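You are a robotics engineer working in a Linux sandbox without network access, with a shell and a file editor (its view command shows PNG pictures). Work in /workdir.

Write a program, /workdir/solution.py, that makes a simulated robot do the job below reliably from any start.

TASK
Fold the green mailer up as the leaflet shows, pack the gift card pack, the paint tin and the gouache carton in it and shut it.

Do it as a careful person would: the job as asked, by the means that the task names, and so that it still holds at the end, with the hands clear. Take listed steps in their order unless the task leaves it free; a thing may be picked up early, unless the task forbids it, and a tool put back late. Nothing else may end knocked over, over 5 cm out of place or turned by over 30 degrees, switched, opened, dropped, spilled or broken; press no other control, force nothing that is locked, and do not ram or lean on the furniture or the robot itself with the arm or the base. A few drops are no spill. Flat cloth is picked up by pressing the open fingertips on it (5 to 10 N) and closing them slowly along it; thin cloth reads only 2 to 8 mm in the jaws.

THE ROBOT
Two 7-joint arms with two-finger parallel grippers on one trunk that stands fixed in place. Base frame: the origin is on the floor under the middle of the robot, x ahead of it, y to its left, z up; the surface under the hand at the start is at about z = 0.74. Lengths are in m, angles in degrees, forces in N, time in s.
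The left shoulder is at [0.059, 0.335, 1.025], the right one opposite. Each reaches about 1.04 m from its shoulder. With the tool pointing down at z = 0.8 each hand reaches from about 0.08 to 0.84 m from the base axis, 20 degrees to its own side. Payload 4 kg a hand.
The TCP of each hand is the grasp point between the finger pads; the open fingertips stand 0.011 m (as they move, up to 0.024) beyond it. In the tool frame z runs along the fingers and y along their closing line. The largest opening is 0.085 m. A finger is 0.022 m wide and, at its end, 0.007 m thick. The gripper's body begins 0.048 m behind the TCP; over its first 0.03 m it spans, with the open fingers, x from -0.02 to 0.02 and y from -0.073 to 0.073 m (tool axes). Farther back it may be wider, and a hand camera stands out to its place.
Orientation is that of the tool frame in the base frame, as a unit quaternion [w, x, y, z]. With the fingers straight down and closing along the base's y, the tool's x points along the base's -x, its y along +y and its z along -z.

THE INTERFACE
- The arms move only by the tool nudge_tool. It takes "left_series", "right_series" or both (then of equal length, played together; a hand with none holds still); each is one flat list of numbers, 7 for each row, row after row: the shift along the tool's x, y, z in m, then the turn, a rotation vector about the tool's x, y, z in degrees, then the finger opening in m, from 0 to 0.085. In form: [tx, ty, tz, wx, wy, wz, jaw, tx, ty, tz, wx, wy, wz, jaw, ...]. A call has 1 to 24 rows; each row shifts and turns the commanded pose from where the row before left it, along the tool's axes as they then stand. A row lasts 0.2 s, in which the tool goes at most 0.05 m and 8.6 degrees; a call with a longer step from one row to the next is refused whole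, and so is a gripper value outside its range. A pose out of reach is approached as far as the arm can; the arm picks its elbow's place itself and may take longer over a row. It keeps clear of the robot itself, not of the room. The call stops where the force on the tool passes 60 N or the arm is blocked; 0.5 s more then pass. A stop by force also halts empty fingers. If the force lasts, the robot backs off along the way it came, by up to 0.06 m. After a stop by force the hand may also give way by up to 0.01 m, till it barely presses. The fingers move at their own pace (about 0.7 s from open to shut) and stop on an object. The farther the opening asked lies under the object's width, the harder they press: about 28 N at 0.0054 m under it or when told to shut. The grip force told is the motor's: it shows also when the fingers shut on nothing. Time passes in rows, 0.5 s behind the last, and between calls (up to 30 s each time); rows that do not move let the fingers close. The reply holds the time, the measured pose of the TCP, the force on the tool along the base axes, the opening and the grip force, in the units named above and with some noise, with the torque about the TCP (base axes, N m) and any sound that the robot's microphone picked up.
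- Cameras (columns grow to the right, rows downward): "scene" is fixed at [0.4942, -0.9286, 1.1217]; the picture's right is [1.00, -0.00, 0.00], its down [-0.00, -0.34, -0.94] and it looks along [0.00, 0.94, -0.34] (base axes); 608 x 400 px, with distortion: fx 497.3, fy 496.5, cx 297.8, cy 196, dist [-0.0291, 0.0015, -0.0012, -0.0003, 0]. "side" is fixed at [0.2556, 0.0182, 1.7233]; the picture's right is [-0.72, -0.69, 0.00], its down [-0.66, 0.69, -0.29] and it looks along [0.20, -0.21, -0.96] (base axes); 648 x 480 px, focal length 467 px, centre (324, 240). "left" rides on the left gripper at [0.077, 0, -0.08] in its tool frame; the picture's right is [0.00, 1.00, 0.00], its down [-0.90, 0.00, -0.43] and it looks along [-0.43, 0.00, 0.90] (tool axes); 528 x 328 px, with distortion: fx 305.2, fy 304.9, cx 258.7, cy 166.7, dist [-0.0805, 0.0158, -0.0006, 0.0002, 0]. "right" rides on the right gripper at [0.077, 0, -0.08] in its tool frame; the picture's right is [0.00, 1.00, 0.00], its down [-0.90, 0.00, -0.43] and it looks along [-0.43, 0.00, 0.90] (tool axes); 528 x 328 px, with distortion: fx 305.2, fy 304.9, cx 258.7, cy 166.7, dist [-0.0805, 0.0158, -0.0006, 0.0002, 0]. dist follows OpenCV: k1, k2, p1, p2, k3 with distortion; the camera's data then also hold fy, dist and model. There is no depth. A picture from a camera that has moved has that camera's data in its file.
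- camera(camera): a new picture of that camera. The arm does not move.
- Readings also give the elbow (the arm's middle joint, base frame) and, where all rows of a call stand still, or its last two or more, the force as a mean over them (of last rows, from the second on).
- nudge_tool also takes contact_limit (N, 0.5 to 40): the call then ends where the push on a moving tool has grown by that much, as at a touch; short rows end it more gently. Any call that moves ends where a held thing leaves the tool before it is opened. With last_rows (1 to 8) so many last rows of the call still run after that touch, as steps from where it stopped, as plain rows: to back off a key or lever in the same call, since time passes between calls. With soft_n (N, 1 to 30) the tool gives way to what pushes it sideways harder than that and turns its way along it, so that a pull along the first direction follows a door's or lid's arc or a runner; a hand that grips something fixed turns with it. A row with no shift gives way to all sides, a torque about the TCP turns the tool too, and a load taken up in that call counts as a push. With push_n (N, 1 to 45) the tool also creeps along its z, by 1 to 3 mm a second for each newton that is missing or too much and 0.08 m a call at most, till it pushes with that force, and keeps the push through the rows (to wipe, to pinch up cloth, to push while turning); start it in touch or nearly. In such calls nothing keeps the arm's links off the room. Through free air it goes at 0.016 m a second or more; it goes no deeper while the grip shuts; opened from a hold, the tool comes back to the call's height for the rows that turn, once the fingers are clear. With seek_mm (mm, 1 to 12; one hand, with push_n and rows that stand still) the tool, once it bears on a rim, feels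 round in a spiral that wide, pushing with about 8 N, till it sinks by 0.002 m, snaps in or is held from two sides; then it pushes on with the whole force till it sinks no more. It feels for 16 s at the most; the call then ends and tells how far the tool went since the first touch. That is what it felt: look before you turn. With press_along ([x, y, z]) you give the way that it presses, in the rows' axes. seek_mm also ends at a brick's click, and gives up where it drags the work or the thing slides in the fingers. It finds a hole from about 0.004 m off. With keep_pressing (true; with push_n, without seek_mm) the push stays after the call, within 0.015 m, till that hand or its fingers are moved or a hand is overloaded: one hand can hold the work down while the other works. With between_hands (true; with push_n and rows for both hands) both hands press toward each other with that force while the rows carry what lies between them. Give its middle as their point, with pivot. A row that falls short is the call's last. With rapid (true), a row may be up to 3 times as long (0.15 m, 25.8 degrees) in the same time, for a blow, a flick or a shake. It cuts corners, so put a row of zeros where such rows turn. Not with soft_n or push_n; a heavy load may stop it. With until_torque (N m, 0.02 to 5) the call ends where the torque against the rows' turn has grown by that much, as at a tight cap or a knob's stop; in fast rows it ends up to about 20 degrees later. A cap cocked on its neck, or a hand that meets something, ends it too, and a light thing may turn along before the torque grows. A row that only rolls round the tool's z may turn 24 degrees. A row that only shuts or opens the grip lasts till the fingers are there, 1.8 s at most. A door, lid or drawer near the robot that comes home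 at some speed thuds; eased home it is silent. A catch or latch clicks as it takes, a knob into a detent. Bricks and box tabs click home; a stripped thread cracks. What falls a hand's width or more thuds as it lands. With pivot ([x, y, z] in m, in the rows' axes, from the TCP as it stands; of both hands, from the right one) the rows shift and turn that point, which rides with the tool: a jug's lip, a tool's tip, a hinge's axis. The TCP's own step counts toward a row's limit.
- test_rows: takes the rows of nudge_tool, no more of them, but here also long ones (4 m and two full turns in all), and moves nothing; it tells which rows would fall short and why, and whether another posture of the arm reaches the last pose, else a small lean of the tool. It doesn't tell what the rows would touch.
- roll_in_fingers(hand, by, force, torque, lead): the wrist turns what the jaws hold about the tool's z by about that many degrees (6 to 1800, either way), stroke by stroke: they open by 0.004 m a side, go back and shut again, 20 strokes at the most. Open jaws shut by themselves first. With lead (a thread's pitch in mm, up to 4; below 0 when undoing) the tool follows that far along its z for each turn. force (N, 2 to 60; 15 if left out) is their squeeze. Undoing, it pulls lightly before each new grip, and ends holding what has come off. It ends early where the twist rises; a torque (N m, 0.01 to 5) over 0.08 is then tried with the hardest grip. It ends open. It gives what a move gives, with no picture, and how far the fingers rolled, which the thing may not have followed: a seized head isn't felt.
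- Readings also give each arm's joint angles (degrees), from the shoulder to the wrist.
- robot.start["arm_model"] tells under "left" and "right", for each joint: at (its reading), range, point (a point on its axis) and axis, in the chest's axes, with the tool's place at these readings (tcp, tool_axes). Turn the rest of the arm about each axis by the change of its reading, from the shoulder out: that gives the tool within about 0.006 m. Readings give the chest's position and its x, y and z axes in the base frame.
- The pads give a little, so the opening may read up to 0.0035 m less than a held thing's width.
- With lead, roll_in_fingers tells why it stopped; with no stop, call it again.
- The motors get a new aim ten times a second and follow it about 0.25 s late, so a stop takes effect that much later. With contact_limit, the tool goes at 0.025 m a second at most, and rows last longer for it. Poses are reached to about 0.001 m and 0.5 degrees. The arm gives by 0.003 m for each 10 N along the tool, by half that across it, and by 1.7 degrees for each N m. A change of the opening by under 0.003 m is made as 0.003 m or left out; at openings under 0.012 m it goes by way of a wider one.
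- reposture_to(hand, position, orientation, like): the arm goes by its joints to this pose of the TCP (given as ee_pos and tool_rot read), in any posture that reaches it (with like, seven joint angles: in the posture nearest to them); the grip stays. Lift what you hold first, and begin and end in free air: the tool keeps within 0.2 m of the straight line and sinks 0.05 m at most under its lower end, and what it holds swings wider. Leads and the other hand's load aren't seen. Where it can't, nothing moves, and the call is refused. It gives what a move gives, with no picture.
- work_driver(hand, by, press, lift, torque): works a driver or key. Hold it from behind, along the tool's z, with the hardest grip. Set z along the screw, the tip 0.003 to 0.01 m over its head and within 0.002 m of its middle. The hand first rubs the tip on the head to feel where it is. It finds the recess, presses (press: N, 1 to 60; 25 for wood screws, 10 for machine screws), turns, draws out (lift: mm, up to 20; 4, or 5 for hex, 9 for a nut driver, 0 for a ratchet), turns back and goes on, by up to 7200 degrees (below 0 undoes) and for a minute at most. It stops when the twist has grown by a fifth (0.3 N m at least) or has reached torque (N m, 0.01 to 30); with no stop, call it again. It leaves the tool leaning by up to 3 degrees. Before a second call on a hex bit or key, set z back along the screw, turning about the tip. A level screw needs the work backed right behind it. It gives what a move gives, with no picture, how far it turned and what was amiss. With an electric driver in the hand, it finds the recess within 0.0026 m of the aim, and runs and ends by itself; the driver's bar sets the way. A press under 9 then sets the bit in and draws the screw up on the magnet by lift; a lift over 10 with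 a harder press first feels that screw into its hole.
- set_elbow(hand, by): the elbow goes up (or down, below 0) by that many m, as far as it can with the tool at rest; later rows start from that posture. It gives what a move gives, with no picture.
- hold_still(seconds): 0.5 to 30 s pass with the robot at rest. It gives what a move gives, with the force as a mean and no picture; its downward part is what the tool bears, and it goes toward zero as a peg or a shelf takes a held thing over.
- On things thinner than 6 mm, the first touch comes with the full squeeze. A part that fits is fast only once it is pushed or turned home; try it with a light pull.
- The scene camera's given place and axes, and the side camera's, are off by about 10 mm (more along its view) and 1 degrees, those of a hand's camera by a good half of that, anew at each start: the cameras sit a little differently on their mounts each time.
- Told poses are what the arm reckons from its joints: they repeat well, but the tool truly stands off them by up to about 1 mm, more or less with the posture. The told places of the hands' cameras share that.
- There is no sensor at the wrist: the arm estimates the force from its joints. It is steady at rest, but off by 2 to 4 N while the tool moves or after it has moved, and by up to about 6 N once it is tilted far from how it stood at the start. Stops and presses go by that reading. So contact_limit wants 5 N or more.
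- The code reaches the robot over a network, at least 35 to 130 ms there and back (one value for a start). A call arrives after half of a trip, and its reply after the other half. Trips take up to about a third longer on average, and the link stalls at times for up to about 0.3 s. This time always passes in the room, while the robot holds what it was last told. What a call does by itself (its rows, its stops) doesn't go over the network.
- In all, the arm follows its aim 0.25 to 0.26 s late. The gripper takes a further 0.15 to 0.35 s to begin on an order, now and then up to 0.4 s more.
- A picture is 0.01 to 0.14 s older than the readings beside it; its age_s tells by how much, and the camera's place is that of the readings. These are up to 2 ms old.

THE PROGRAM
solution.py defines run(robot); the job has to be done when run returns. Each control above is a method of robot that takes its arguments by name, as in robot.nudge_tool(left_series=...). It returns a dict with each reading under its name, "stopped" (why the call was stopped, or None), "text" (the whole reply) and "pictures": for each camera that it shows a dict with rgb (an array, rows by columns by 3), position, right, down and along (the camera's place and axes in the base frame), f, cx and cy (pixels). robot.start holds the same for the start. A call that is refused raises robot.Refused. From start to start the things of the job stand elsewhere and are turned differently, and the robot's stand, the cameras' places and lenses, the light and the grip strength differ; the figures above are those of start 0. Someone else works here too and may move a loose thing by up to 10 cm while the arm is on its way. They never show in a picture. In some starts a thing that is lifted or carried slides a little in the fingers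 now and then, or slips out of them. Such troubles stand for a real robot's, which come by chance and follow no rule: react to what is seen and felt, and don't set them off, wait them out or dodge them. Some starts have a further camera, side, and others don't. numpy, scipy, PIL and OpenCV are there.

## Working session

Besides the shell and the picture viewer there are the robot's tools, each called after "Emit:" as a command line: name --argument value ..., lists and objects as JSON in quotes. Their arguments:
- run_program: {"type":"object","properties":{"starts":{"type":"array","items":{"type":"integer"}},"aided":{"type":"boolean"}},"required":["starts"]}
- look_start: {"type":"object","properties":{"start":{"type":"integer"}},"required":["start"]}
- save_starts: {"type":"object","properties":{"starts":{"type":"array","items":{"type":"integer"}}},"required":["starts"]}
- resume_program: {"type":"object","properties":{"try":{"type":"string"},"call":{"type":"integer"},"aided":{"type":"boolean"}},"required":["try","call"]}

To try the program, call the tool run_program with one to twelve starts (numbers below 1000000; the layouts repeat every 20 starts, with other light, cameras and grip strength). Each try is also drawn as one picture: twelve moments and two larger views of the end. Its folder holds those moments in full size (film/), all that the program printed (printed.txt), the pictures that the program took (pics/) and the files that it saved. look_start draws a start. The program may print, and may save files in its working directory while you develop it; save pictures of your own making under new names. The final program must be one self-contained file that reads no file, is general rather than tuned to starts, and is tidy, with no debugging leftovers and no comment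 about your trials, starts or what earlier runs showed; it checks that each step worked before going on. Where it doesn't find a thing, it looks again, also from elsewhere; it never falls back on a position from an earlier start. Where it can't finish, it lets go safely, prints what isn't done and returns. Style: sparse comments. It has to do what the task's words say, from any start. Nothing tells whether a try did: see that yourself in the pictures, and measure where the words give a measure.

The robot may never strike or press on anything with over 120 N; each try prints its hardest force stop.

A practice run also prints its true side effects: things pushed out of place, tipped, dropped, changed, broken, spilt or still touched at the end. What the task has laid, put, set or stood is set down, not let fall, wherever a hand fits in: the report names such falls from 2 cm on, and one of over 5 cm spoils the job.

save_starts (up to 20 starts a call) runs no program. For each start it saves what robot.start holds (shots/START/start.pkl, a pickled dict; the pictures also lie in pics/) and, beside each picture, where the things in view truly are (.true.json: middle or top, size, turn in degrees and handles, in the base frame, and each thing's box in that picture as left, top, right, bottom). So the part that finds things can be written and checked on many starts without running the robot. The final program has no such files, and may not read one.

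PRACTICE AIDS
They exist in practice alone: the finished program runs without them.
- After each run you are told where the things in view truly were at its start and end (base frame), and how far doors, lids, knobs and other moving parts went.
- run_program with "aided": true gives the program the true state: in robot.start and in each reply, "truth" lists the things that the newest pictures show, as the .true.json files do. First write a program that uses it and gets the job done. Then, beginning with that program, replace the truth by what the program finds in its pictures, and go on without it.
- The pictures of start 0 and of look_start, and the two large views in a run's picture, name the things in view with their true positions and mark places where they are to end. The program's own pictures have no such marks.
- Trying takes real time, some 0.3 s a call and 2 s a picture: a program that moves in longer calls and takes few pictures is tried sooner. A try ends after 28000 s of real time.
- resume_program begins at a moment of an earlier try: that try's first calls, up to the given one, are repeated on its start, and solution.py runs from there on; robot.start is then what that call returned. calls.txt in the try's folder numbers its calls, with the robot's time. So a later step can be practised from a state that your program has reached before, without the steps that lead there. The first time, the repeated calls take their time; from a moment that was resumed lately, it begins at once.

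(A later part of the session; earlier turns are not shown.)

```bash
cd /workdir; cut -c1-210 runs/047_start3/trace.txt | tail -n +4
```

```text
 FIT survey:506 share 0.98 shift [-4.6 5.4] -2.2 truth-fit [-0.4 1. ] 0.2 [[-6.5, 6.7, -6.8, -0.1, -0.2, -0.3], [-4.1, 1.9, 9.6, -0.0, 0.2, 0.7]]
[14] t=30.7 sight_blank:526 | l [-113 -24 149] w=85.0 | r [112 24 151] w=85.0 | box -0,1,0 
 FIT sight:516 share 0.86 shift [-0. 0.] -0.0 truth-fit [-0.4 1. ] 0.2
[17] t=32.5 slide_to_edge:561 | l [-120 -12 88] w=0.0 | r [118 12 91] w=0.0 | box -0,1,0 
 FIT sight:516 share 0.82 shift [-0.1 -0.4] 0.1 truth-fit [-0.2 1.4] 0.1
[20] t=33.7 slide_to_edge:564 | l [-121 -11 13] w=0.0 | r [119 12 16] w=0.0 | box -0,1,0 
[21] t=35.1 slide_to_edge:565 | l [-120 -11 3] e=[-1 1 5] F=[-2 2 11] w=0.0 | r [119 12 5] e=[-1 0 5] F=[0 -1 11] w=0.0 | box -0,1,0 
[22] t=37.7 slide_to_edge:567 | l [-56 -65 3] e=[-2 4 5] F=[-7 4 10] w=0.0 | r [172 6 5] e=[-3 1 5] F=[-4 1 9] w=0.0 | box 55,-26,10 
[23] t=38.7 slide_to_edge:568 | l [-55 -69 48] w=0.0 | r [174 5 51] w=0.0 | box 55,-27,10 
[24] t=40.5 sight_blank:526 | l [-116 0 150] w=85.0 | r [114 0 151] w=85.0 | box -5,7,-2 
 FIT sight:516 share 0.82 shift [-5.4 5.3] -1.6 truth-fit [0.4 1.4] -0.4
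[27] t=42.2 slide_to_edge:561 | l [-121 0 89] w=0.0 | r [119 2 90] w=0.0 | box 0,1,-0 
 FIT sight:516 share 0.73 shift [-0.8 0. ] 0.1 truth-fit [1.2 1.4] -0.5
[30] t=43.3 slide_to_edge:564 | l [-120 0 13] w=0.0 | r [120 2 16] w=0.0 | box 1,1,-0 
[31] t=44.7 slide_to_edge:565 | l [-120 -1 3] e=[0 1 5] F=[-1 -1 10] w=0.0 | r [120 2 5] e=[-1 1 5] F=[-1 0 11] w=0.0 | box 1,1,-0 
[32] t=45.7 slide_to_edge:567 | l [-115 -6 3] e=[-2 4 5] F=[-4 4 9] w=0.0 | r [123 2 5] e=[-3 2 5] F=[-5 2 10] w=0.0 | box 4,-2,1 
[33] t=46.7 slide_to_edge:568 | l [-114 -9 49] w=0.0 | r [125 0 52] w=0.0 | box 4,-3,1 
[34] t=48.5 sight_blank:526 | l [-116 1 150] w=84.8 | r [114 0 151] w=85.0 | box -2,3,-1 
 FIT sight:516 share 0.82 shift [-1.8 1.8] -0.6 truth-fit [-0.2 0.9] -0.4
[37] t=52.9 raise_front:583 | l [-62 -105 77] w=70.0 | r [-21 60 72] w=0.0 | box -0,1,-0 
[38] t=53.9 raise_front:584 | l [-62 -89 19] w=70.0 | r [-56 42 21] w=0.0 | box -0,1,-0 
[39] t=55.2 raise_front:585 | l [-63 -85 0] w=70.0 | r [-56 42 4] e=[-1 0 5] F=[2 0 9] w=0.0 | box -0,1,-0 
[40] t=56.6 raise_front:587 | l [-63 -78 0] w=70.8 | r e=[-1 1 5] F=[2 1 11] w=0.0 | box -0,2,-0 
[41] t=62.0 raise_front:588 | l [-62 -33 61] w=70.8 | r e=[-1 4 5] F=[1 4 10] w=0.0 | box -0,5,-0 tilt 1 fw=70
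[42] t=65.2 raise_front:589 | l [-63 -55 40] w=14.0 | r e=[-1 3 5] F=[1 3 10] w=0.0 | box -0,4,-0 tilt 2 bw=2 fw=72
[43] t=66.5 raise_front:590 | l [-62 -61 36] w=2.8 | r e=[-1 2 5] F=[1 2 10] w=0.0 | box -0,3,-0 fw=74
[44] t=67.6 raise_front:592 | l w=2.8 | r [-15 83 82] w=0.0 | box -0,1,-0 tilt 1 fw=74
[45] t=69.0 carry:610 | l [-70 -62 36] w=3.2 | box -8,2,1 tilt 1 fw=73
[46] t=70.3 bend_back:623 | l [-62 -53 38] w=2.8 | r [84 160 102] w=0.0 | box 0,2,0 
[47] t=71.7 bend_back:624 | l w=2.8 | r [43 140 16] w=0.0 | box 0,2,0 tilt 1 
[48] t=72.8 bend_back:625 | l w=2.8 | r [44 140 6] e=[-1 0 3] F=[1 -2 6] w=0.0 | box -1,2,0 tilt 1 
[49] t=75.4 bend_back:627 | l [-60 81 144] w=4.0 | r e=[-1 2 3] w=0.0 | box 1,76,-3 tilt 86 bw=85 fw=15 l=2
[50] t=78.4 bend_back:628 | l [-61 82 145] e=[1 -2 3] w=4.0 | r e=[-1 2 3] w=0.0 | box 1,76,-3 tilt 86 bw=85 fw=14 l=2
[51] t=80.0 bend_back:629 | l [-63 -4 128] w=2.8 | r e=[-3 0 3] F=[-2 -2 7] w=0.0 | box -1,35,0 tilt 48 bw=38 fw=38 l=10
[52] t=82.2 bend_back:631 | l w=2.8 | r [258 150 101] w=0.0 | box -1,33,0 tilt 49 bw=39 fw=38
[53] t=84.1 bend_back:632 | l [-62 -44 37] w=2.8 | box 0,2,0 bw=39 fw=104 l=8
[54] t=88.5 carry:610 | l [-121 112 36] w=2.8 | r [299 110 151] w=0.0 | box -70,53,-85 bw=39 fw=104 l=8
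[55] t=90.8 raise_back:646 | l w=2.8 | r [0 138 41] w=0.0 | box -1,0,0 bw=41 fw=104 l=8
[56] t=96.2 raise_back:648 | l [-64 -69 36] e=[-2 -4 0] F=[-4 -6 3] w=3.2 | r [0 10 37] e=[1 1 6] F=[4 6 14] w=0.0 | box 0,-6,-1 bw=138 fw=73 lbe=-2 l=-26 rbe=-2
[57] t=98.6 raise_back:650 | l e=[-2 -4 0] F=[-4 -5 3] w=3.2 | r [1 7 33] e=[1 -1 8] F=[4 4 18] w=0.0 | box 0,-6,-1 bw=144 fw=73 lbe=-15 l=-35 rbe=-15
[58] t=100.9 raise_back:650 | l e=[-2 -4 0] F=[-4 -5 3] w=3.2 | r [1 4 29] e=[1 0 11] F=[6 5 24] w=0.0 | box 0,-6,-1 bw=149 fw=73 lbe=-28 l=-42 rbe=-28
[59] t=103.3 raise_back:650 | l e=[-2 -4 0] F=[-4 -5 3] w=3.2 | r [0 2 26] e=[0 -1 12] F=[6 4 27] w=0.0 | box 0,-6,-1 bw=153 fw=73 lbe=-43 l=-48 rbe=-43
[60] t=105.7 raise_back:650 | l e=[-2 -4 0] F=[-4 -5 2] w=3.2 | r [0 -1 20] e=[0 -3 10] F=[4 0 20] w=0.0 | box 0,-6,-1 bw=161 fw=73 lbe=-71 l=-58 rbe=-71
[61] t=110.7 raise_back:651 | l e=[-2 -4 0] F=[-4 -5 3] w=3.2 | r [0 -1 19] e=[0 -3 9] F=[4 0 18] w=0.0 | box 0,-6,-1 bw=161 fw=73 lbe=-75 l=-59 rbe=-75
[62] t=114.3 raise_back:652 | l w=2.8 | r [0 85 46] w=0.0 | box -0,-1,0 fw=72 lbe=-41 l=-30 rbe=-41
[63] t=116.8 raise_back:653 | l [-63 -55 38] w=2.8 | r [59 278 141] w=0.0 | box -1,-1,0 lbe=-41 l=-30
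[64] t=121.0 carry:610 | l [53 2 37] w=2.8 | r [29 347 131] w=0.0 | box 4,69,85 lbe=-41 l=-30
[65] t=123.7 fold_ear:666 | l w=2.8 | r [90 101 11] w=0.0 | box -1,2,0 lbe=-41 rbe=-37
[66] t=129.1 fold_ear:667 | l w=3.2 | r [53 28 12] F=[2 -5 1] w=0.0 | box -1,3,1 rbe=152
[67] t=132.8 fold_ear:668 | l w=3.2 | r [52 28 11] w=0.0 | box -1,2,1 bw=84 rbe=152
[68] t=135.2 fold_ear:669 | l w=2.8 | r [156 17 55] w=0.0 | box -1,2,0 bw=84
[69] t=136.8 fold_ear:666 | l w=2.8 | r [121 -82 11] w=0.0 | box -1,2,0 bw=84 lbe=-41
[70] t=141.4 fold_ear:667 | l w=2.8 | r [52 -27 12] w=0.0 | box -1,1,0 bw=85 lbe=-41 rfe=159
[71] t=144.4 fold_ear:668 | l w=3.2 | r [52 -27 12] w=0.0 | box -1,1,0 bw=85 lbe=-41 rfe=159
[72] t=146.7 fold_ear:669 | l w=2.8 | r [155 -16 56] e=[-2 1 3] w=0.0 | box -1,2,0 bw=85 lbe=-41
[73] t=148.1 roll_side:692 | l w=2.8 | r [248 -6 62] w=0.0 | box -1,2,0 bw=85 lbe=-41
[74] t=149.4 roll_side:693 | l [-74 -53 43] w=3.2 | r [243 -5 17] w=0.0 | box -9,1,0 tilt 6 bw=85 lbe=-41 low=3 lwt=3
[75] t=151.0 roll_side:694 | l w=2.8 | r [188 -6 22] w=0.0 | box -9,1,0 tilt 6 bw=85 lbe=-41 low=3 lwt=3 row=4 rwt=2
[76] t=152.2 roll_side:695 | l [-63 -52 38] w=2.8 | r [188 -5 38] w=0.0 | box -1,3,0 bw=85 lbe=-41 riw=7 row=21 rwt=8
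[77] t=155.6 roll_side:696 | l w=2.8 | r [105 -6 110] w=0.0 | box -1,2,0 bw=85 riw=6 row=77 rwt=7
[78] t=157.4 roll_side:697 | l w=2.8 | r [84 -6 94] e=[-1 0 3] w=30.0 | box -1,2,0 bw=85 riw=9 rwt=10
[79] t=159.3 roll_side:700 | l w=2.8 | r [72 -6 76] w=57.6 | box -1,2,0 bw=85 riw=14 rwt=31
[80] t=160.7 roll_side:700 | l w=2.8 | r [67 -6 69] e=[-1 0 3] w=57.2 | box -1,2,0 bw=84 riw=13 rwt=51
[81] t=162.1 roll_side:700 | l w=2.8 | r [64 -6 58] e=[-2 0 3] w=51.6 | box -1,2,0 bw=84 riw=12 rwt=74
[82] t=163.3 roll_side:700 | l w=2.8 | r [66 -6 50] e=[-2 0 3] w=46.0 | box -1,2,0 bw=84 riw=11
 NOTE 83 ['stopped in row 3 (right hand): the held thing left the tool; the commanded pose is now the measured one']
[83] t=165.2 roll_side:700 | l w=2.8 | r [68 -6 42] e=[-1 0 4] w=40.0 | box -1,2,0 bw=85 riw=27 rwt=95
[84] t=166.3 roll_side:700 | l [-63 -54 37] w=3.2 | r [69 -6 39] w=39.6 | box 0,1,0 bw=85 riw=30 rwt=97
[85] t=167.4 roll_side:700 | l w=3.2 | r [71 -6 26] w=36.8 | box 0,0,0 bw=86 riw=43 rwt=98
[86] t=169.1 roll_side:700 | l w=2.8 | r [73 -5 18] w=32.0 | box 0,0,0 bw=86 riw=54 rwt=99
[87] t=170.4 roll_side:703 | l w=2.8 | r [78 -5 17] F=[-2 0 6] w=24.4 | box 0,0,0 bw=86 riw=67 rwt=95
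[88] t=171.4 roll_side:703 | l w=2.8 | r [79 -5 17] F=[-4 0 5] w=22.4 | box 1,-0,0 bw=86 riw=74
[89] t=172.3 roll_side:703 | l w=2.8 | r [80 -5 17] e=[-4 1 2] F=[-6 0 8] w=21.2 | box 1,-0,0 bw=86 riw=80 rwt=86
[90] t=174.4 roll_side:705 | l e=[6 0 1] F=[10 5 -2] w=3.2 | r [93 -7 18] e=[-6 -1 0] F=[-12 -3 2] w=26.8 | box 7,-1,-1 tilt 1 bw=86 riw=94 rwt=76
[91] t=175.2 roll_side:705 | l e=[6 0 1] F=[11 5 -3] w=3.2 | r [95 -6 18] e=[-7 0 1] F=[-14 -3 5] w=27.2 | box 7,-0,-1 tilt 1 bw=86 riw=97 rwt=75
[92] t=176.6 roll_side:705 | l e=[6 0 0] F=[11 6 -4] w=3.2 | r [94 -4 9] e=[-8 2 3] F=[-16 0 10] w=27.6 | box 7,-0,-1 bw=86 riw=100 rwt=73
[93] t=178.4 roll_side:706 | l w=2.8 | r [84 -5 29] w=30.4 | box 1,-0,0 bw=86 riw=101 rwt=72
[94] t=180.1 roll_side:707 | l w=2.8 | r [82 0 77] w=0.0 | box 1,-0,0 bw=86 l=-30 riw=101 rwt=72
[95] t=181.8 roll_side:709 | l w=2.8 | r [82 1 67] e=[-1 1 5] F=[-1 -4 12] w=0.0 | box 0,0,0 bw=86 l=-30 riw=100 rwt=73
[96] t=183.0 roll_side:709 | l w=2.8 | r [82 1 67] e=[-1 1 12] F=[-1 -7 28] w=0.0 | box 0,0,0 bw=86 l=-30 riw=99 rwt=74
[97] t=183.8 roll_side:712 | l w=2.8 | r [83 0 79] w=0.0 | box 1,-0,0 bw=86 l=-30 riw=100 rwt=73
[98] t=185.0 withdraw:938 | l [-62 -55 37] w=18.8 | box 1,10,-3 tilt 1 bw=86 fw=68 l=-30 rfe=86 riw=57 row=54 rwt=52
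[99] t=186.8 withdraw:939 | l [-62 -55 118] w=18.8 | box 1,13,-4 bw=86 fw=61 l=-30 rfe=86 riw=57 row=52 rwt=52
[100] t=187.9 withdraw:938 | r [83 1 79] w=16.0 | box 1,13,-4 bw=86 fw=61 l=-30 rfe=86 riw=57 row=52 rwt=52
[101] t=189.7 withdraw:939 | r [83 1 159] w=16.0 | box 1,13,-4 fw=61 l=-30 rfe=86 riw=57 row=52 rwt=52
END | box 1,13,-4 fw=61 l=-30 rfe=86 riw=57 row=52 rwt=52 pain [-385 -41 12] 6 0 gift [-389 49 12] 1 0 goua [-393 132 13] 5 0
```

```bash
cd /workdir; grep -n "def roll" -A62 dev/f1.py | head -90
```

```text
67:def roll(g,B,v=-6):
68-    h,k=hands(B); V=Y*v; l=g.cmd[k]
69-    RO=lambda t:B.turn(l,(-88,0,0),Y,-11*t)
70-    def lead(a,t,s,lean,jaw=0):
71-        return B.tool(chain(a,t,s)+V+nrm(t)*(HZ+3.5*abs(sind(t+lean))),90,lean,0,jaw,(0,-jaw/2-3.5,0))
72-    def fork(a,t,s,r):
73-        p=chain(a,t,s)+nrm(t)*HZ; q=np.array([88+r*cosd(a),0,HZ+r*sind(a)])+nrm(a)*HZ; d=p-q
74-        return B.tool((p+q)/2+V,90,np.degrees(np.arctan2(d[2],-d[0])),0,np.linalg.norm(d))
75-    g.go(**{h:B.tool((250,v,60),90,58,0)}); g.go(**{k:[RO(.5),RO(1)],h:B.tool((245,v,20),90,58,0)}); g.say('rolled',B); g.joints()
76-    g.go(**{h:B.tool((190,v,20),90,58,0)},step=15); g.say('under',B)
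77-    g.go(**{k:[RO(.5),RO(0)],h:[B.tool((191,v,27),90,58,0),B.tool((190,v,36),90,58,0)]}); g.say('down',B)
78-    g.go(**{h:[lead(a,t,44,58) for a,t in ((25,41),(40,58),(55,77),(70,100))]},step=10); g.say('lead',B,(h,))
79-    g.go(**{h:lead(82,122,42,56,30)},step=5); g.say((82,122),B,(h,))
80-    for f in ((88,142,40,50),(90,162,40,47),(90,185,40,43),(90,205,40,40),(90,222,42,35),(90,235,48,24),(90,245,52,16)):
81-        g.push(**{h:fork(*f)},step=4,turn=4); g.say(f,B)
82-    for j in (22,16,10):
83-        g.push(**{h:B.tool((89.4-j/2,v,15),90,0,0,j)._replace(jaw=0)},step=2); g.say(j,B)
84-    T=lambda u,z:B.tool((u,v,z),90,4,180,24,(0,-12,0))
85-    for u,z in ((88,17),(90,16),(91,5)):
86-        g.push(**{h:T(u,z)},step=3); g.say((u,z),B,(h,))
87-    g.go(**{h:[T(74,9),B.tool((84.6,v,30),90,0,0,30)]},step=8); g.say('off',B,(h,))
88-    g.go(**{h:[B.tool((84.6,v,85),90,0,0,30),B.tool((83,0,78),90,0,0,0)]}); g.say('above',B,(h,))
89-    for z in (62,55,51,48):
90-        g.go(**{h:B.tool((83,0,z),90,0,0,0)},step=3); g.say(z,B,(h,))
91-        if g.force(h)[2]>20: break
92-    g.go(**{h:B.tool((83,0,80),90,0,0,0)}); g.say('off',B,(h,))
93-def clamp(g,B):
94-    h,k=hands(B); C=lambda z,j:B.tool((84.6,0,z),90,0,0,j)
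95-    g.go(**{h:[C(80,30),C(80,30),C(34,30)]},step=15); g.go(**{h:[C(34,14),jawed(C(34,9),0)]}); g.say('clamp',B); g.steady={h}
96-    g.go(**{k:[jawed(g.cmd[k],20)]*2}); g.go(**{k:drawn(g.cmd[k],60)}); g.say('handed',B)
97-LIDH=np.array([0,54,64.35])
98-def lidway(a): return np.array([0,-sind(a),cosd(a)])
99-def front(g,B):
100-    h,k=hands(B); C=lambda z,j:B.tool((62,-54,z),90-90*B.m,0,0,j)
101-    g.go(**{h:[C(110,30)]}); g.go(**{h:[C(75,30),C(37,30)]},step=15); g.go(**{h:[C(37,14),C(37,0)]}); g.say('front',B); g.steady.add(h)
102-def letgo(g,h,up=70):
103-    g.steady.discard(h); g.go(**{h:[jawed(g.aim[h],24)]*2}); g.go(**{h:drawn(g.cmd[h],up)})
104-def wing(g,B,l=-27,top=130,c=20):
105-    h=hands(B)[0]; es,ed=lidway(l),lidway(l+90)
106-    def F(w,jaw,out=0):
107-        e=cosd(w)*X+sind(w)*ed
108-        return drawn(B.along(LIDH+77*X+62*es+28*e,cosd(c)*es+sind(c)*e,sind(c)*es-cosd(c)*e,jaw),out)
109-    g.go(**{h:[moved(F(0,70,90),(0,0,30)),F(0,70,60)]}); g.go(**{h:[F(0,70),F(0,30),F(0,14)]},step=15); g.go(**{h:F(0,7)}); g.say('forked',B,(h,))
110-    g.push(**{h:[F(w,7) for w in np.linspace(0,top,18)]}); g.say('wing',B,(h,)); g.joints()
111-    g.push(**{h:[F(w,7) for w in np.linspace(top,65,9)]}); g.go(**{h:[F(65,20),F(65,20,70)]},step=15); g.say('rest',B,(h,))
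112-def crease(g,B,l=-28,c=25,last=9,dwell=3):
113-    h=hands(B)[0]; es,ed=lidway(l),lidway(l+90)
114-    def W(u,d,jaw=38):
115-        return B.along(LIDH+(u+4.6)*X+52*es+(d+jaw/2)*ed,cosd(c)*X+sind(c)*es,cosd(c)*es-sind(c)*X,jaw)
116-    g.go(**{h:B.tool((150,70,200),90,30,20,38)}); g.go(**{h:[moved(W(140,-12),(0,0,25)),W(122,-12)]})
117-    g.go(**{h:[W(96,-12),W(78,-8),W(58,-5)]},step=6); g.say(120,B,(h,))
118-    g.push(**{h:[W(56,-3,22),W(42,-3,22)]},step=5); g.say(150,B,(h,))
119-    g.push(**{h:[W(42,-2,14),W(42,-2,last),W(42,-2,last)]}); g.say(175,B,(h,)); g.joints()
120-    g.wait(dwell); g.say('dwelt',B,(h,))
121-    g.push(**{h:[W(42,-4,22),W(50,-6,36),W(100,-6,36),W(130,-6,36)]},step=15); g.say('rest',B,(h,))
122-    g.go(**{h:B.tool((160,30,170),90,25,0,38)})
123-def flap(g,B,l=-27,top=108,c=48):
124-    h=hands(B)[0]
125-    def F(f,jaw,out=0):
126-        e=lidway(l+f)
127-        return drawn(B.along(LIDH+104.5*lidway(l)+40*e+20*X,cosd(c)*e+sind(c)*X,cosd(c)*X-sind(c)*e,jaw),out)
128-    g.go(**{h:[moved(F(0,70,110),(0,0,20)),F(0,70,70)]}); g.go(**{h:[F(0,70),F(0,30),F(0,14)]},step=15); g.go(**{h:F(0,6)}); g.say('forked',B,(h,))
129-    g.push(**{h:[F(f,6) for f in np.linspace(0,top,17)]}); g.say('flap',B,(h,)); g.joints()
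```

```bash
cd /workdir; grep -n "" runs/043*/printed.txt | sed -n '/rolled/,/clamp/p' | cut -c1-230 | head -70; grep -n "def push" -A14 dev/lib*.py | head -40; cat dev/e20.py | head -40
```

```text
28:[46] t=115 rolled | l [-70 -55 41] F=[3 1 2] w=2.8 | r [244 -7 20] F=[1 0 0] w=0.0 [0.42, -0.204, 0.75] -90 4 lbe=-42 low=3 lwt=2
29:   q [39.6, 45.9, -22.7, 91.1, 16.9, 37.8, 22.7] [-57.4, 65.6, -14.3, 84.8, -24.0, 77.7, 61.1]
30:[47] t=117 under | l [-77 -55 37] e=[-7 -1 -5] F=[-6 -1 2] w=2.8 | r [194 -6 22] e=[4 0 2] F=[7 1 2] w=0.0 [0.42, -0.193, 0.742] -90 0 lbe=-42 lwt=1 riw=14 rwt=13
31:[48] t=118 down | l [-67 -54 36] e=[-5 0 -1] F=[-9 -1 7] w=2.8 | r [193 -5 39] e=[3 1 3] F=[6 1 2] w=0.0 [0.42, -0.204, 0.742] -90 0 lbe=-42 lwt=1 riw=26 rwt=21
32:[49] t=121 lead | r [105 -7 109] F=[0 2 0] w=0.0 [0.42, -0.207, 0.742] -90 0 lwt=1 riw=20 row=66 rwt=16
33:[50] t=123 (82, 122) | r [84 -7 92] F=[-1 0 -2] w=29.9 [0.42, -0.208, 0.742] -90 0 lwt=1 riw=16 rwt=14
34:[51] t=125 (88, 142, 40, 50) | l [-64 -54 36] F=[-2 -1 3] w=2.8 | r [73 -6 75] F=[-1 1 2] w=57.3 [0.42, -0.208, 0.741] -90 0 lwt=1 riw=25 rwt=22
35:[52] t=126 (90, 162, 40, 47) | l [-63 -54 36] F=[-3 -1 5] w=2.8 | r [68 -6 68] F=[2 2 1] w=57.3 [0.42, -0.208, 0.742] -90 0 lwt=1 riw=26 rwt=40
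36:[53] t=127 (90, 185, 40, 43) | l [-62 -54 36] F=[-1 0 4] w=2.8 | r [65 -6 57] F=[-1 2 2] w=52.4 [0.42, -0.209, 0.742] -90 0 lwt=1 riw=26 rwt=63
37:[54] t=129 (90, 205, 40, 40) | l [-62 -54 36] F=[1 0 2] w=2.8 | r [67 -7 48] F=[-1 0 2] w=45.5 [0.42, -0.209, 0.742] -90 0 lwt=1 riw=24
38:[55] t=130 (90, 222, 42, 35) | l [-62 -54 36] F=[1 0 3] w=2.8 | r [69 -6 40] F=[-1 -2 3] w=39.6 [0.42, -0.209, 0.741] -90 0 lwt=1 riw=27 rwt=98
39:[56] t=131 (90, 235, 48, 24) | l [-62 -54 36] F=[0 0 4] w=2.8 | r [70 -6 28] F=[-1 0 3] w=36.8 [0.42, -0.209, 0.741] -90 0 lwt=1 riw=43 rwt=98
40:[57] t=132 (90, 245, 52, 16) | l [-62 -54 36] F=[-1 -1 2] w=2.8 | r [72 -6 20] F=[1 0 3] w=30.4 [0.42, -0.209, 0.742] -90 0 lwt=1 riw=55 rwt=98
41:[58] t=134 22 | l [-62 -54 36] F=[0 0 2] w=2.8 | r [76 -6 19] e=[-2 0 4] F=[-1 0 7] w=23.2 [0.42, -0.209, 0.741] -90 0 lwt=1 riw=70
42:[59] t=135 16 | l [-63 -54 36] F=[-2 0 3] w=2.8 | r [82 -6 19] e=[1 0 4] F=[2 0 6] w=9.2 [0.42, -0.208, 0.742] -90 0 lwt=1 riw=109 rwt=71
43:[60] t=136 10 | l [-63 -54 36] F=[-2 0 4] w=2.8 | r [82 -6 19] e=[-2 0 4] F=[-3 0 7] w=9.2 [0.42, -0.208, 0.742] -90 0 lwt=1 riw=108 rwt=72
44:[61] t=138 (88, 17) | r [96 -8 19] e=[-4 -2 1] F=[-8 0 1] w=25.5 [0.419, -0.213, 0.742] -91 0 lwt=1 riw=101 rwt=79
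45:[62] t=139 (90, 16) | r [96 -7 18] e=[-5 -1 1] F=[-9 -1 2] w=25.5 [0.419, -0.214, 0.742] -91 0 lwt=1 riw=101 rwt=80
46:   NOTE 63 ['heard: click, click']
47:[63] t=140 (91, 5) | r [97 -6 9] e=[-5 0 3] F=[-9 0 6] w=26.0 [0.419, -0.214, 0.741] -91 0 lwt=1 riw=100 rwt=80
48:[64] t=142 off | r [83 -6 31] F=[0 -1 1] w=30.4 [0.42, -0.209, 0.742] -90 0 lwt=1 riw=99 rwt=80
49:[65] t=144 above | r [82 -1 79] F=[-1 0 0] w=0.0 [0.42, -0.209, 0.742] -90 0 l=-30 riw=99 rwt=80
50:[66] t=145 62 | r [82 0 66] e=[-1 0 4] F=[-3 -1 10] w=0.0 [0.42, -0.209, 0.742] -90 0 l=-30 riw=99 rwt=80
51:[67] t=146 55 | r [81 0 65] e=[-2 0 10] F=[-2 -5 23] w=0.0 [0.42, -0.209, 0.742] -90 0 l=-30
52:[68] t=147 off | r [82 -1 81] F=[0 0 1] w=0.0 [0.42, -0.209, 0.742] -90 0 lwt=1 l=-30
53:[70] t=150 clamp | l [-62 -54 36] F=[1 0 1] w=2.8 | r [83 -1 34] F=[-1 -1 0] w=9.7 [0.42, -0.209, 0.742] -90 0 lwt=1
61:[83] t=186 rolled | l [246 -6 19] F=[-2 3 -2] w=0.0 | r [-90 -1 35] F=[-2 0 -1] w=9.7 [0.4, -0.3, 0.758] -90 11 lwt=1 l=-30
62:   q [-22.9, 82.1, -59.5, 122.2, -6.7, -8.8, 11.8] [-21.5, 31.6, -1.7, 121.7, -18.2, 31.9, 35.6]
63:[84] t=187 under | l [190 -5 19] F=[-2 2 -3] w=0.0 | r [-90 -1 35] F=[-1 0 1] w=9.7 [0.399, -0.301, 0.758] -90 11 lwt=1
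64:[85] t=188 down | l [190 -6 35] F=[-1 2 -3] w=0.0 | r [-84 -1 35] F=[-2 0 0] w=9.7 [0.399, -0.299, 0.743] -90 1 liw=7 low=18 lwt=8
65:[86] t=191 lead | l [108 -6 108] F=[-1 2 -3] w=0.0 [0.399, -0.299, 0.743] -90 1 liw=6 llw=1 low=76 lwt=7
66:[87] t=193 (82, 122) | l [84 -6 92] F=[0 2 -1] w=29.9 [0.399, -0.3, 0.742] -90 0 liw=10 llw=1 lwt=11
67:[88] t=195 (88, 142, 40, 50) | l [74 -6 74] F=[-1 2 0] w=57.3 | r [-84 -1 35] F=[-1 1 0] w=9.7 [0.399, -0.3, 0.742] -90 0 liw=14 llw=1 lwt=33
68:[89] t=197 (90, 162, 40, 47) | l [68 -6 67] F=[-1 0 -1] w=57.3 | r [-84 -1 35] F=[-1 -1 1] w=9.7 [0.399, -0.3, 0.742] -90 0 liw=12 llw=1 lwt=54
69:[90] t=198 (90, 185, 40, 43) | l [67 -6 56] F=[1 3 1] w=49.9 | r [-84 -1 35] F=[-1 -1 0] w=9.7 [0.399, -0.3, 0.742] -90 0 liw=11 llw=1 lwt=77
70:[91] t=199 (90, 205, 40, 40) | l [68 -6 48] F=[1 0 2] w=44.4 | r [-84 -1 35] F=[-1 0 0] w=9.7 [0.399, -0.3, 0.742] -90 0 liw=11
71:[92] t=201 (90, 222, 42, 35) | l [70 -6 40] F=[2 0 5] w=40.0 | r [-84 -1 35] F=[-2 1 1] w=9.7 [0.399, -0.3, 0.742] -90 0 liw=24 lwt=100
72:   STOP 93 stopped in row 3 (left hand): the held thing left the tool; the commanded pose is now the measured one
73:[94] t=203 (90, 235, 48, 24) | l [71 -5 28] F=[-1 1 2] w=36.8 | r [-84 0 34] F=[-1 -1 2] w=9.7 [0.4, -0.3, 0.742] -90 0 liw=41 lwt=99
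74:[95] t=205 (90, 245, 52, 16) | l [74 -6 20] F=[-1 1 3] w=31.3 | r [-85 1 34] F=[0 0 5] w=9.7 [0.4, -0.301, 0.742] -90 0 liw=53 lwt=99
75:[96] t=206 22 | l [77 -6 19] e=[-1 0 4] F=[2 0 6] w=23.9 | r [-86 1 35] F=[-2 -1 2] w=9.7 [0.401, -0.301, 0.742] -90 0 liw=65 lwt=97
76:[97] t=207 16 | l [80 -5 20] e=[-1 1 5] F=[2 -2 8] w=19.6 | r [-85 1 35] F=[-1 0 1] w=9.7 [0.401, -0.301, 0.742] -90 0 lwt=82
77:[98] t=208 10 | l [84 -5 20] e=[-1 1 5] F=[0 0 6] w=9.2 | r [-86 1 35] F=[-2 2 1] w=9.7 [0.401, -0.301, 0.742] -90 0 liw=110 lwt=70
78:   NOTE 99 ['heard: click, click']
79:[99] t=209 (88, 17) | l [96 -7 19] e=[-4 -1 1] F=[-6 0 0] w=25.3 [0.399, -0.297, 0.742] -90 0 liw=100 lwt=81
80:[100] t=210 (90, 16) | l [97 -7 19] e=[-5 -1 2] F=[-8 1 0] w=25.3 [0.399, -0.297, 0.742] -90 0 liw=100 lwt=81
81:[101] t=211 (91, 5) | l [97 -7 11] e=[-6 -1 5] F=[-8 0 5] w=25.3 [0.399, -0.297, 0.742] -90 0 liw=99 lwt=81
82:[102] t=213 off | l [84 -6 30] F=[-1 1 -1] w=30.4 [0.4, -0.301, 0.742] -90 0 liw=98 lwt=81
83:[103] t=215 above | l [83 0 78] F=[-1 0 0] w=0.0 [0.4, -0.301, 0.742] -90 0 liw=98 llw=1 lwt=81
84:[104] t=216 62 | l [82 1 66] e=[-1 1 4] F=[-1 0 5] w=0.0 [0.4, -0.301, 0.741] -90 0 liw=98 llw=1 lwt=81
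85:[105] t=218 55 | l [82 1 65] e=[-1 1 10] F=[2 -1 14] w=0.0 [0.4, -0.301, 0.742] -90 0 llw=1
86:[106] t=219 51 | l [81 1 65] e=[-1 1 14] F=[4 -2 19] w=0.0 [0.4, -0.301, 0.742] -90 0 llw=1
87:[107] t=220 48 | l [81 1 64] e=[-1 1 16] F=[5 -3 22] w=0.0 [0.4, -0.301, 0.742] -90 0 llw=1
88:[108] t=221 off | l [83 1 81] F=[-1 0 -1] w=0.0 [0.4, -0.301, 0.741] -90 0 llw=1
89:[113] t=230 front | l [62 -53 39] F=[-1 0 1] w=2.8 | r [-85 1 35] F=[-1 1 0] w=9.7 [0.421, -0.211, 0.742] -90 0 
90:[118] t=240 forked | r [105 82 120] F=[-1 0 -2] w=7.1 [0.421, -0.211, 0.742] -90 0 l=-27
91:[119] t=244 wing | r [59 64 130] F=[0 1 -1] w=6.9 [0.422, -0.21, 0.742] -89 0 l=-29 rlw=123
92:   q [55.4, 49.2, -3.4, 77.7, 3.2, 53.4, 30.2] [32.7, 37.8, 28.5, 89.0, -6.0, 70.1, -41.7]
93:[121] t=250 rest | r [100 71 199] F=[-2 1 0] w=19.6 [0.421, -0.211, 0.742] -90 0 llw=1 rlw=62
94:[124] t=259 120 | r [64 67 117] F=[0 1 -1] w=38.4 [0.422, -0.21, 0.742] -89 0 l=-29 rlw=116
95:[125] t=260 150 | r [49 72 114] F=[0 -1 -1] w=22.1 [0.422, -0.21, 0.742] -89 0 l=-28 rlw=147
96:[126] t=262 175 | r [49 77 111] F=[0 2 -2] w=8.7 [0.421, -0.211, 0.742] -90 0 l=-28 rlw=169
97:   q [55.4, 49.2, -3.4, 77.6, 3.3, 53.5, 30.3] [-35.0, 63.1, -18.6, 82.1, -36.1, 83.6, 112.3]
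98:[127] t=264 dwelt | r [49 77 111] F=[0 1 -2] w=8.7 [0.421, -0.211, 0.742] -90 0 l=-28 rlw=169
99:[128] t=267 rest | r [137 69 116] F=[-2 0 -2] w=36.3 [0.421, -0.211, 0.742] -90 0 rlw=96
100:[135] t=284 front | l [-199 -19 150] F=[2 1 0] w=0.0 | r [64 -53 36] F=[0 0 1] w=2.8 [0.421, -0.211, 0.742] -90 0 l=-30 rlw=96
101:[139] t=293 forked | l [105 83 121] F=[-2 0 -1] w=7.6 [0.421, -0.111, 0.742] -90 0 llw=1 l=-29
102:[140] t=298 wing | l [59 63 129] F=[0 0 0] w=6.9 [0.422, -0.111, 0.742] -91 0 llw=122 l=-30
103:   q [52.6, 59.7, 30.9, 43.1, -21.5, 98.5, -69.1] [45.7, 30.6, 25.3, 125.2, -26.0, 29.3, -90.8]
104:[142] t=305 rest | l [99 71 200] F=[-1 0 0] w=19.6 [0.421, -0.111, 0.742] -90 0 llw=62 rlw=96
dev/lib1.py:103:    def push(s,**kw):
dev/lib1.py-104-        return any(s.go(**kw) for _ in range(3))
dev/lib1.py-105-    def keep(s):
dev/lib1.py-106-        import pickle
dev/lib1.py-107-        if type(s.robot).__name__=='Fake': return
dev/lib1.py-108-        s.log[round(s.last['time'],1)]=dict(cmd={h:(p.tolist(),R.tolist(),float(j)) for h,(p,R,j) in s.cmd.items()},steady=list(s.steady),start={**{k:v for k,v in s.last.items() if k!='pictures'},'truth':list(s.T.values()),'pictures':{}})
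dev/lib1.py-109-        pickle.dump(s.log,open('log.pkl','wb'))
dev/lib1.py-110-    def wait(s,sec):
dev/lib1.py-111-        h=next(iter(s.steady),'left')
dev/lib1.py-112-        s.go(**{h:[s.aim[h]]*max(1,int((sec-0.5)/0.2))})
dev/lib1.py-113-    def say(s,tag='',B=None,hands=('left','right')):
dev/lib1.py-114-        o=f"[{s.n}] t={s.last['time']:.0f} {tag}"
dev/lib1.py-115-        for h in hands:
dev/lib1.py-116-            p,R,w=s.pose(h); F=s.force(h); e=(p-s.cmd[h].p)*1000
dev/lib1.py-117-            if B is not None: F=B.R.T@F; e=B.R.T@e; o+=f" | {h[0]} {np.round(B.inv(p+R[:,2]*ext(w))).astype(int)}"
def run(robot):
    g=Rig(robot); B=drag(g,g.box(),Frame(0.366,-0.21,-90))
    if not hook(g,B): return
    prebend(g,B)
    B=carry(g,B,Frame(0.42,-0.15,-175),right=B.tool((300,110,150),90,40,0)); g.say('carried',B)
    overfold(g,B)
    B1=Frame(0.42,-0.21,-90)
    B=carry(g,B,B1,right=B1.tool((280,0,130),90,45,0)); g.say('carried',B); g.joints()
    ear(g,B,1); ear(g,B,-1); roll(g,B); clamp(g,B)
    B=carry(g,B,Frame(0.40,-0.30,-90),'right',left=moved(g.cmd['left'],(0,0,0))); M=B.side(-1)
    ear(g,M,1); ear(g,M,-1); roll(g,M)
    g.go(left=moved(g.cmd['left'],(0,60,60)))
    B=carry(g,B,Frame(0.42,-0.21,-90),'right',left=moved(g.cmd['left'],(0,90,0))); M=B.side(-1)
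    front(g,M); letgo(g,'right'); wing(g,B); crease(g,B)
    letgo(g,'left'); g.go(left=M.tool((200,-20,150),90,20,0)); front(g,B)
    B=carry(g,B,Frame(0.42,-0.11,-90),'right',left=moved(g.cmd['left'],(0,110,0))); M=B.side(-1)
    wing(g,M)
    B=carry(g,B,Frame(0.44,-0.22,-90),'right'); M=B.side(-1)
    flap(g,M); crease(g,M)
    letgo(g,'right'); g.go(right=B.tool((230,-30,170),0)); pack(g,B)
    brace(g,M); shut(g,B)
```

```bash
cd /workdir; for s in 9 14 11; do echo == $s; grep -v "sight\|survey" runs/047_start$s/trace.txt | grep "slide_to_edge:568\|raise_front:59\|raise_back:65[123]\|fold_ear:66[679]\|roll_side:70[359]\|roll_side:69[45]" | cut -c1-200; done; grep -n "ear" runs/043*/printed.txt | head -12 | cut -c1-200; grep -n "def ear" -A14 dev/f1.py
```

```text
== 9
[23] t=41.1 slide_to_edge:568 | l [-42 -146 48] w=0.0 | r [145 14 51] w=0.0 | box 42,-54,21 
[33] t=50.4 slide_to_edge:568 | l [-115 -34 48] w=0.0 | r [122 5 51] w=0.0 | box 3,-9,3 
[43] t=58.7 slide_to_edge:568 | l [-120 -12 48] w=0.0 | r [119 3 51] w=0.0 | box -1,-3,1 
[53] t=79.1 raise_front:590 | l [-62 -61 37] w=3.2 | r e=[-1 3 5] F=[-2 3 10] w=0.0 | box -1,3,-1 fw=74
[54] t=80.3 raise_front:592 | l F=[-1 0 5] w=2.8 | r [-15 82 81] w=0.0 | box -1,3,-1 fw=74
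[71] t=124.2 raise_back:651 | l e=[-3 -3 2] F=[-2 -4 5] w=3.2 | r [-1 1 19] e=[0 -2 9] F=[1 -2 17] w=0.0 | box -3,-5,-1 bw=162 fw=73 lbe=-75 l=-59 rbe=-75
[72] t=128.0 raise_back:652 | l w=2.8 | r [0 85 46] w=0.0 | box -3,-1,0 fw=72 lbe=-41 l=-30 rbe=-41
[73] t=129.9 raise_back:653 | l [-64 -55 39] F=[0 -2 5] w=2.8 | r [60 279 141] F=[-1 -5 -2] w=0.0 | box -3,-1,0 lbe=-41 l=-30
[75] t=136.2 fold_ear:666 | l F=[-2 1 5] w=3.2 | r [89 100 11] w=0.0 | box -4,4,1 lbe=-41 rbe=-83
[76] t=141.6 fold_ear:667 | l w=2.8 | r [52 28 11] w=0.0 | box -3,3,1 rbe=-43
[78] t=147.0 fold_ear:669 | l w=2.8 | r [157 16 54] w=0.0 | box -3,3,1 rbe=-43
[79] t=148.7 fold_ear:666 | l w=2.8 | r [122 -83 11] w=0.0 | box -3,3,1 lbe=-41
[80] t=153.4 fold_ear:667 | l F=[-2 1 6] w=2.8 | r [53 -27 12] w=0.0 | box -3,3,0 lbe=-41 rbe=-43 rfe=161
[82] t=158.9 fold_ear:669 | l w=2.8 | r [156 -17 55] w=0.0 | box -2,3,0 rbe=-43
[85] t=162.9 roll_side:694 | l e=[-5 1 -3] F=[-6 -1 1] w=2.8 | r [192 -4 22] w=0.0 | box -21,3,1 tilt 1 lbe=-41 riw=13 row=2 rwt=13
[86] t=164.2 roll_side:695 | l [-66 -51 38] e=[-4 3 1] F=[-7 -1 6] w=2.8 | r [191 -5 39] e=[1 1 3] w=0.0 | box -6,4,1 lbe=-41 rbe=-43 riw=25 rwt=26
[96] t=180.8 roll_side:703 | l w=3.2 | r [75 -6 20] e=[-3 0 5] F=[-6 0 6] w=24.0 | box -3,3,0 bw=82 rbe=-58 riw=63 rwt=98
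[97] t=181.8 roll_side:703 | l w=2.8 | r [77 -6 20] e=[-4 0 5] F=[-9 0 10] w=24.0 | box -2,3,0 bw=83 rbe=-59 riw=64 rwt=97
[98] t=182.8 roll_side:703 | l F=[5 1 2] w=2.8 | r [78 -6 20] e=[-6 0 5] F=[-11 0 6] w=23.2 | box -1,3,0 bw=83 rbe=-61 riw=68 rwt=95
[99] t=184.4 roll_side:705 | l e=[7 2 1] F=[14 3 -1] w=3.2 | r [90 -7 21] e=[-9 0 3] F=[-17 -5 3] w=27.2 | box 6,3,0 bw=83 rbe=-59 riw=83 rwt=84
[100] t=185.8 roll_side:705 | l e=[8 2 1] F=[14 3 -2] w=3.2 | r [91 -7 21] e=[-10 -1 4] F=[-17 -5 5] w=27.6 | box 6,3,0 bw=83 rbe=-59 riw=86 rwt=82
[101] t=187.2 roll_side:705 | l e=[8 2 1] F=[15 3 -2] w=3.2 | r [91 -5 15] e=[-11 1 9] F=[-19 -4 17] w=28.0 | box 6,3,0 bw=83 rbe=-59 rwt=81
[104] t=192.5 roll_side:709 | l w=2.8 | r [83 0 65] e=[-1 1 3] w=0.0 | box -5,4,0 bw=82 rbe=-43 riw=50 row=30 rwt=76
[105] t=193.6 roll_side:709 | l e=[-3 2 1] w=2.8 | r [82 1 65] e=[-1 1 10] w=0.0 | box -5,4,0 bw=82 rbe=-43 rfe=97 riw=54 row=32 rwt=72
[106] t=195.0 roll_side:709 | l [-64 -52 38] w=3.2 | r [83 1 64] e=[0 1 9] F=[-2 -3 23] w=0.0 | box -4,3,1 bw=82 rbe=-43 rfe=96 riw=54 row=31 rwt=72
== 14
[24] t=43.2 slide_to_edge:568 | l [75 -114 49] w=0.0 | r [81 139 50] w=0.0 | box 62,10,61 
[34] t=53.0 slide_to_edge:568 | l [-106 -39 49] w=0.0 | r [127 18 50] w=0.0 | box 8,-4,6 
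[44] t=61.6 slide_to_edge:568 | l [-117 -15 50] w=0.0 | r [123 4 49] w=0.0 | box 2,-1,1 
[54] t=69.9 slide_to_edge:568 | l [-117 -10 50] w=0.0 | r [122 2 50] w=0.0 | box 1,-0,-0 
[64] t=89.8 raise_front:590 | l [-62 -62 39] e=[0 1 3] w=3.2 | r e=[-1 3 5] F=[-2 1 9] w=0.0 | box 0,4,-1 fw=73
[65] t=91.0 raise_front:592 | l e=[0 0 3] w=3.2 | r [-15 82 81] w=0.0 | box 0,2,0 fw=74
[82] t=133.5 raise_back:651 | l e=[1 -4 4] F=[1 -6 8] w=3.2 | r [0 2 18] e=[0 0 9] F=[1 4 20] w=0.0 | box 2,-3,-1 bw=162 fw=73 lbe=-77 l=-60 rbe=-77
[83] t=137.1 raise_back:652 | l e=[1 -1 4] F=[1 -4 6] w=2.9 | r [0 85 45] w=0.0 | box 0,1,0 fw=72 lbe=-42 l=-30 rbe=-42
[84] t=139.1 raise_back:653 | l [-61 -54 41] e=[1 0 4] F=[3 -3 6] w=2.9 | r [59 280 140] w=0.0 | box 1,1,0 lbe=-42 l=-30
[86] t=145.4 fold_ear:666 | l e=[-1 0 4] w=3.2 | r [89 101 10] w=0.0 | box -2,1,1 lbe=-42 rbe=-86
[87] t=150.8 fold_ear:667 | l e=[-1 0 4] F=[-4 0 5] w=2.9 | r [53 28 10] w=0.0 | box -1,1,1 l=-31 rbe=-44
[89] t=156.9 fold_ear:669 | l e=[-1 0 4] w=2.9 | r [156 17 52] w=0.0 | box -1,1,0 rbe=-44
[90] t=159.2 fold_ear:666 | l e=[-1 0 4] w=2.9 | r [123 -81 10] w=0.0 | box -1,1,0 lbe=-42
[91] t=163.8 fold_ear:667 | l e=[-1 0 4] w=2.9 | r [53 -27 11] w=0.0 | box -1,1,0 lbe=-42 rbe=-44 rfe=158
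[93] t=169.3 fold_ear:669 | l e=[-1 0 3] F=[-4 0 5] w=2.9 | r [157 -15 54] w=0.0 | box -1,0,0 rbe=-44
[96] t=173.3 roll_side:694 | l e=[-4 -1 0] w=2.9 | r [194 -4 21] e=[4 2 1] F=[5 0 2] w=0.0 | box -18,0,1 tilt 1 lbe=-42 riw=14 rwt=14
[97] t=174.5 roll_side:695 | l [-65 -54 40] e=[-3 0 3] F=[-8 -1 2] w=3.2 | r [192 -4 38] F=[5 -1 4] w=0.0 | box -5,0,1 lbe=-42 rbe=-44 riw=31 rwt=18
[108] t=191.4 roll_side:703 | l w=2.9 | r [77 -6 17] F=[-2 -1 5] w=24.8 | box -1,0,0 bw=83 rbe=-60 riw=64 rwt=98
[109] t=192.4 roll_side:703 | l w=2.9 | r [78 -6 17] e=[-3 0 2] F=[-6 -2 4] w=24.3 | box 0,0,0 bw=83 rbe=-61 riw=65 rwt=96
[110] t=193.4 roll_side:703 | l e=[3 0 2] w=2.9 | r [80 -6 17] e=[-4 0 2] F=[-6 -2 7] w=23.7 | box 2,-0,0 bw=83 rbe=-62 riw=71
[111] t=195.5 roll_side:705 | l e=[9 -1 2] F=[13 1 -3] w=3.2 | r [93 -7 19] e=[-7 -1 1] F=[-14 -2 4] w=27.5 | box 8,-1,-1 bw=83 rbe=-59 rwt=81
[112] t=196.3 roll_side:705 | l e=[9 -1 2] F=[14 1 -3] w=3.2 | r [94 -7 19] e=[-7 -1 2] F=[-16 -3 5] w=28.0 | box 8,-1,-1 bw=83 rbe=-59 rwt=80
[113] t=197.7 roll_side:705 | l e=[9 -1 2] F=[14 1 -3] w=3.2 | r [93 -5 13] e=[-9 1 7] F=[-16 -5 17] w=28.8 | box 8,-1,-1 bw=83 rbe=-59 rwt=79
[116] t=203.4 roll_side:709 | l w=2.9 | r [85 0 63] w=11.2 | box -2,1,0 bw=82 rbe=-44 riw=44 row=34 rwt=78
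[117] t=204.6 roll_side:709 | l w=2.9 | r [86 0 60] e=[3 0 6] F=[6 -2 14] w=11.2 | box -2,1,0 bw=82 rbe=-44 riw=44 row=32 rwt=80
[118] t=205.6 roll_side:709 | l w=2.9 | r [86 0 60] e=[3 0 10] F=[7 -4 23] w=11.2 | box -2,1,0 bw=82 rbe=-44 riw=44 row=32 rwt=80
== 11
[23] t=55.7 slide_to_edge:568 | l [-61 28 48] w=0.0 | r [51 -199 50] w=0.0 | box 4,-76,-40 
[33] t=65.6 slide_to_edge:568 | l [-122 8 48] e=[-3 -1 0] w=0.0 | r [117 -31 50] w=0.0 | box -1,-6,-5 
[43] t=74.1 slide_to_edge:568 | l [-123 2 48] e=[-3 -1 0] w=0.0 | r [119 -11 50] w=0.0 | box -1,-1,-1 
[53] t=94.1 raise_front:590 | l [-65 -61 37] e=[-3 2 1] w=2.9 | r e=[-1 2 5] F=[4 3 12] w=0.0 | box -1,3,-0 fw=74
[54] t=95.3 raise_front:592 | l w=2.9 | r [-16 83 82] w=0.0 | box -1,-0,-0 fw=74
[71] t=138.5 raise_back:651 | l e=[-1 -4 1] w=3.3 | r [-1 -1 19] e=[-1 -3 9] F=[1 4 21] w=0.0 | box 2,-5,-1 bw=162 fw=72 lbe=-76 l=-60 rbe=-76
[72] t=142.1 raise_back:652 | l w=2.9 | r [0 85 46] w=0.0 | box 2,-2,0 fw=72 lbe=-42 l=-30 rbe=-42
[73] t=144.6 raise_back:653 | l [-62 -56 39] w=2.9 | r [59 278 141] w=0.0 | box 2,-1,0 lbe=-42 l=-30
[75] t=151.7 fold_ear:666 | l e=[-3 -1 1] F=[-2 0 6] w=2.9 | r [88 101 10] w=0.0 | box -2,-1,0 lbe=-42 rbe=-40
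[76] t=157.1 fold_ear:667 | l F=[-1 0 6] w=3.3 | r [52 28 11] w=0.0 | box -1,0,0 rbe=157
[78] t=162.4 fold_ear:669 | l F=[-2 0 6] w=2.9 | r [155 17 54] w=0.0 | box -1,-1,0 bw=85
[79] t=164.0 fold_ear:666 | l F=[-1 0 6] w=2.9 | r [120 -82 11] F=[5 0 1] w=0.0 | box -1,-1,0 bw=85 lbe=-42
[80] t=168.6 fold_ear:667 | l F=[-1 0 5] w=2.9 | r [52 -27 12] F=[5 -1 1] w=0.0 | box -1,-1,0 bw=85 lbe=-42 rfe=156
[82] t=174.0 fold_ear:669 | l F=[-1 0 5] w=2.9 | r [155 -16 55] w=0.0 | box -1,-1,0 bw=85
[85] t=177.9 roll_side:694 | l e=[-3 -1 0] w=2.9 | r [187 -5 22] e=[-3 1 2] w=0.0 | box -11,0,0 tilt 6 bw=85 lbe=-42 low=3 lwt=2 riw=2 row=5 rwt=2
[86] t=179.1 roll_side:695 | l [-64 -54 38] w=3.3 | r [188 -5 38] w=0.0 | box -1,0,0 bw=85 lbe=-42 riw=7 row=21 rwt=8
[99] t=200.4 roll_side:703 | l w=2.9 | r [79 -6 18] e=[1 0 3] F=[3 -2 6] w=24.4 | box 1,-0,0 bw=86 riw=66 rwt=96
[100] t=202.1 roll_side:703 | l w=2.9 | r [81 -6 18] e=[0 0 3] F=[2 0 5] w=21.6 | box 1,-0,0 bw=86 riw=78
[101] t=203.1 roll_side:703 | l w=2.9 | r [82 -6 18] e=[-2 0 3] F=[0 -2 9] w=19.6 | box 1,-0,0 bw=86 rwt=81
[102] t=204.7 roll_side:705 | l e=[6 0 2] F=[11 3 -2] w=3.3 | r [94 -7 19] e=[-6 -1 1] F=[-11 -1 2] w=26.4 | box 8,-0,0 tilt 1 bw=86 rwt=78
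[103] t=205.5 roll_side:705 | l e=[7 0 2] F=[12 3 -2] w=3.3 | r [95 -7 18] e=[-7 -1 1] F=[-13 -3 1] w=26.8 | box 8,-0,-1 tilt 1 bw=86 riw=95 rwt=76
[104] t=207.4 roll_side:705 | l e=[7 0 0] F=[13 4 -5] w=3.3 | r [94 -5 10] e=[-8 1 4] F=[-11 0 9] w=27.3 | box 8,-0,-1 bw=86 riw=96 rwt=75
[107] t=212.7 roll_side:709 | l w=2.9 | r [83 0 66] e=[0 0 4] F=[-1 -2 11] w=0.0 | box 2,-0,0 bw=86 l=-30 riw=59 row=51 rwt=60
[108] t=213.9 roll_side:709 | l w=2.9 | r [82 0 65] e=[-1 0 10] F=[0 -5 26] w=0.0 | box 2,-0,0 l=-30 riw=66 row=52 rwt=53
46:   NOTE 63 ['heard: click, click']
78:   NOTE 99 ['heard: click, click']
53:def ear(g,B,s,z=10,lean=52,top=155):
54-    h=hands(B)[0]
55-    def E(e,gap=0,r=40):
56-        d=np.array([cosd(e),-s*sind(e),0]); n=np.array([sind(e),s*cosd(e),0])
57-        return touch(B,np.array([85,s*55,z])+r*d+gap*n,n,90,lean,0)
58-    e0=-55 if s>0 else -5
59-    g.go(**{h:[drawn(E(e0,12),70),E(e0,12)]})
60-    g.go(**{h:[E(x) for x in np.linspace(e0,top,12)]},step=10); g.say(top,B,(h,))
61-    g.wait(3); g.say('dwelt',B,(h,))
62-    g.go(**{h:[E(135,1),E(115,2),E(95,4),drawn(E(85,8),70)]},step=15); g.say('rest',B,(h,))
63-def chain(a,t,s):
64-    m=(a+t)/2
65-    return np.array([88+63.3*cosd(a)+6.7*cosd(m)+s*cosd(t),0,HZ+63.3*sind(a)+6.7*sind(m)+s*sind(t)])
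66-def nrm(a): return np.array([sind(a),0,-cosd(a)])
67-def roll(g,B,v=-6):
```

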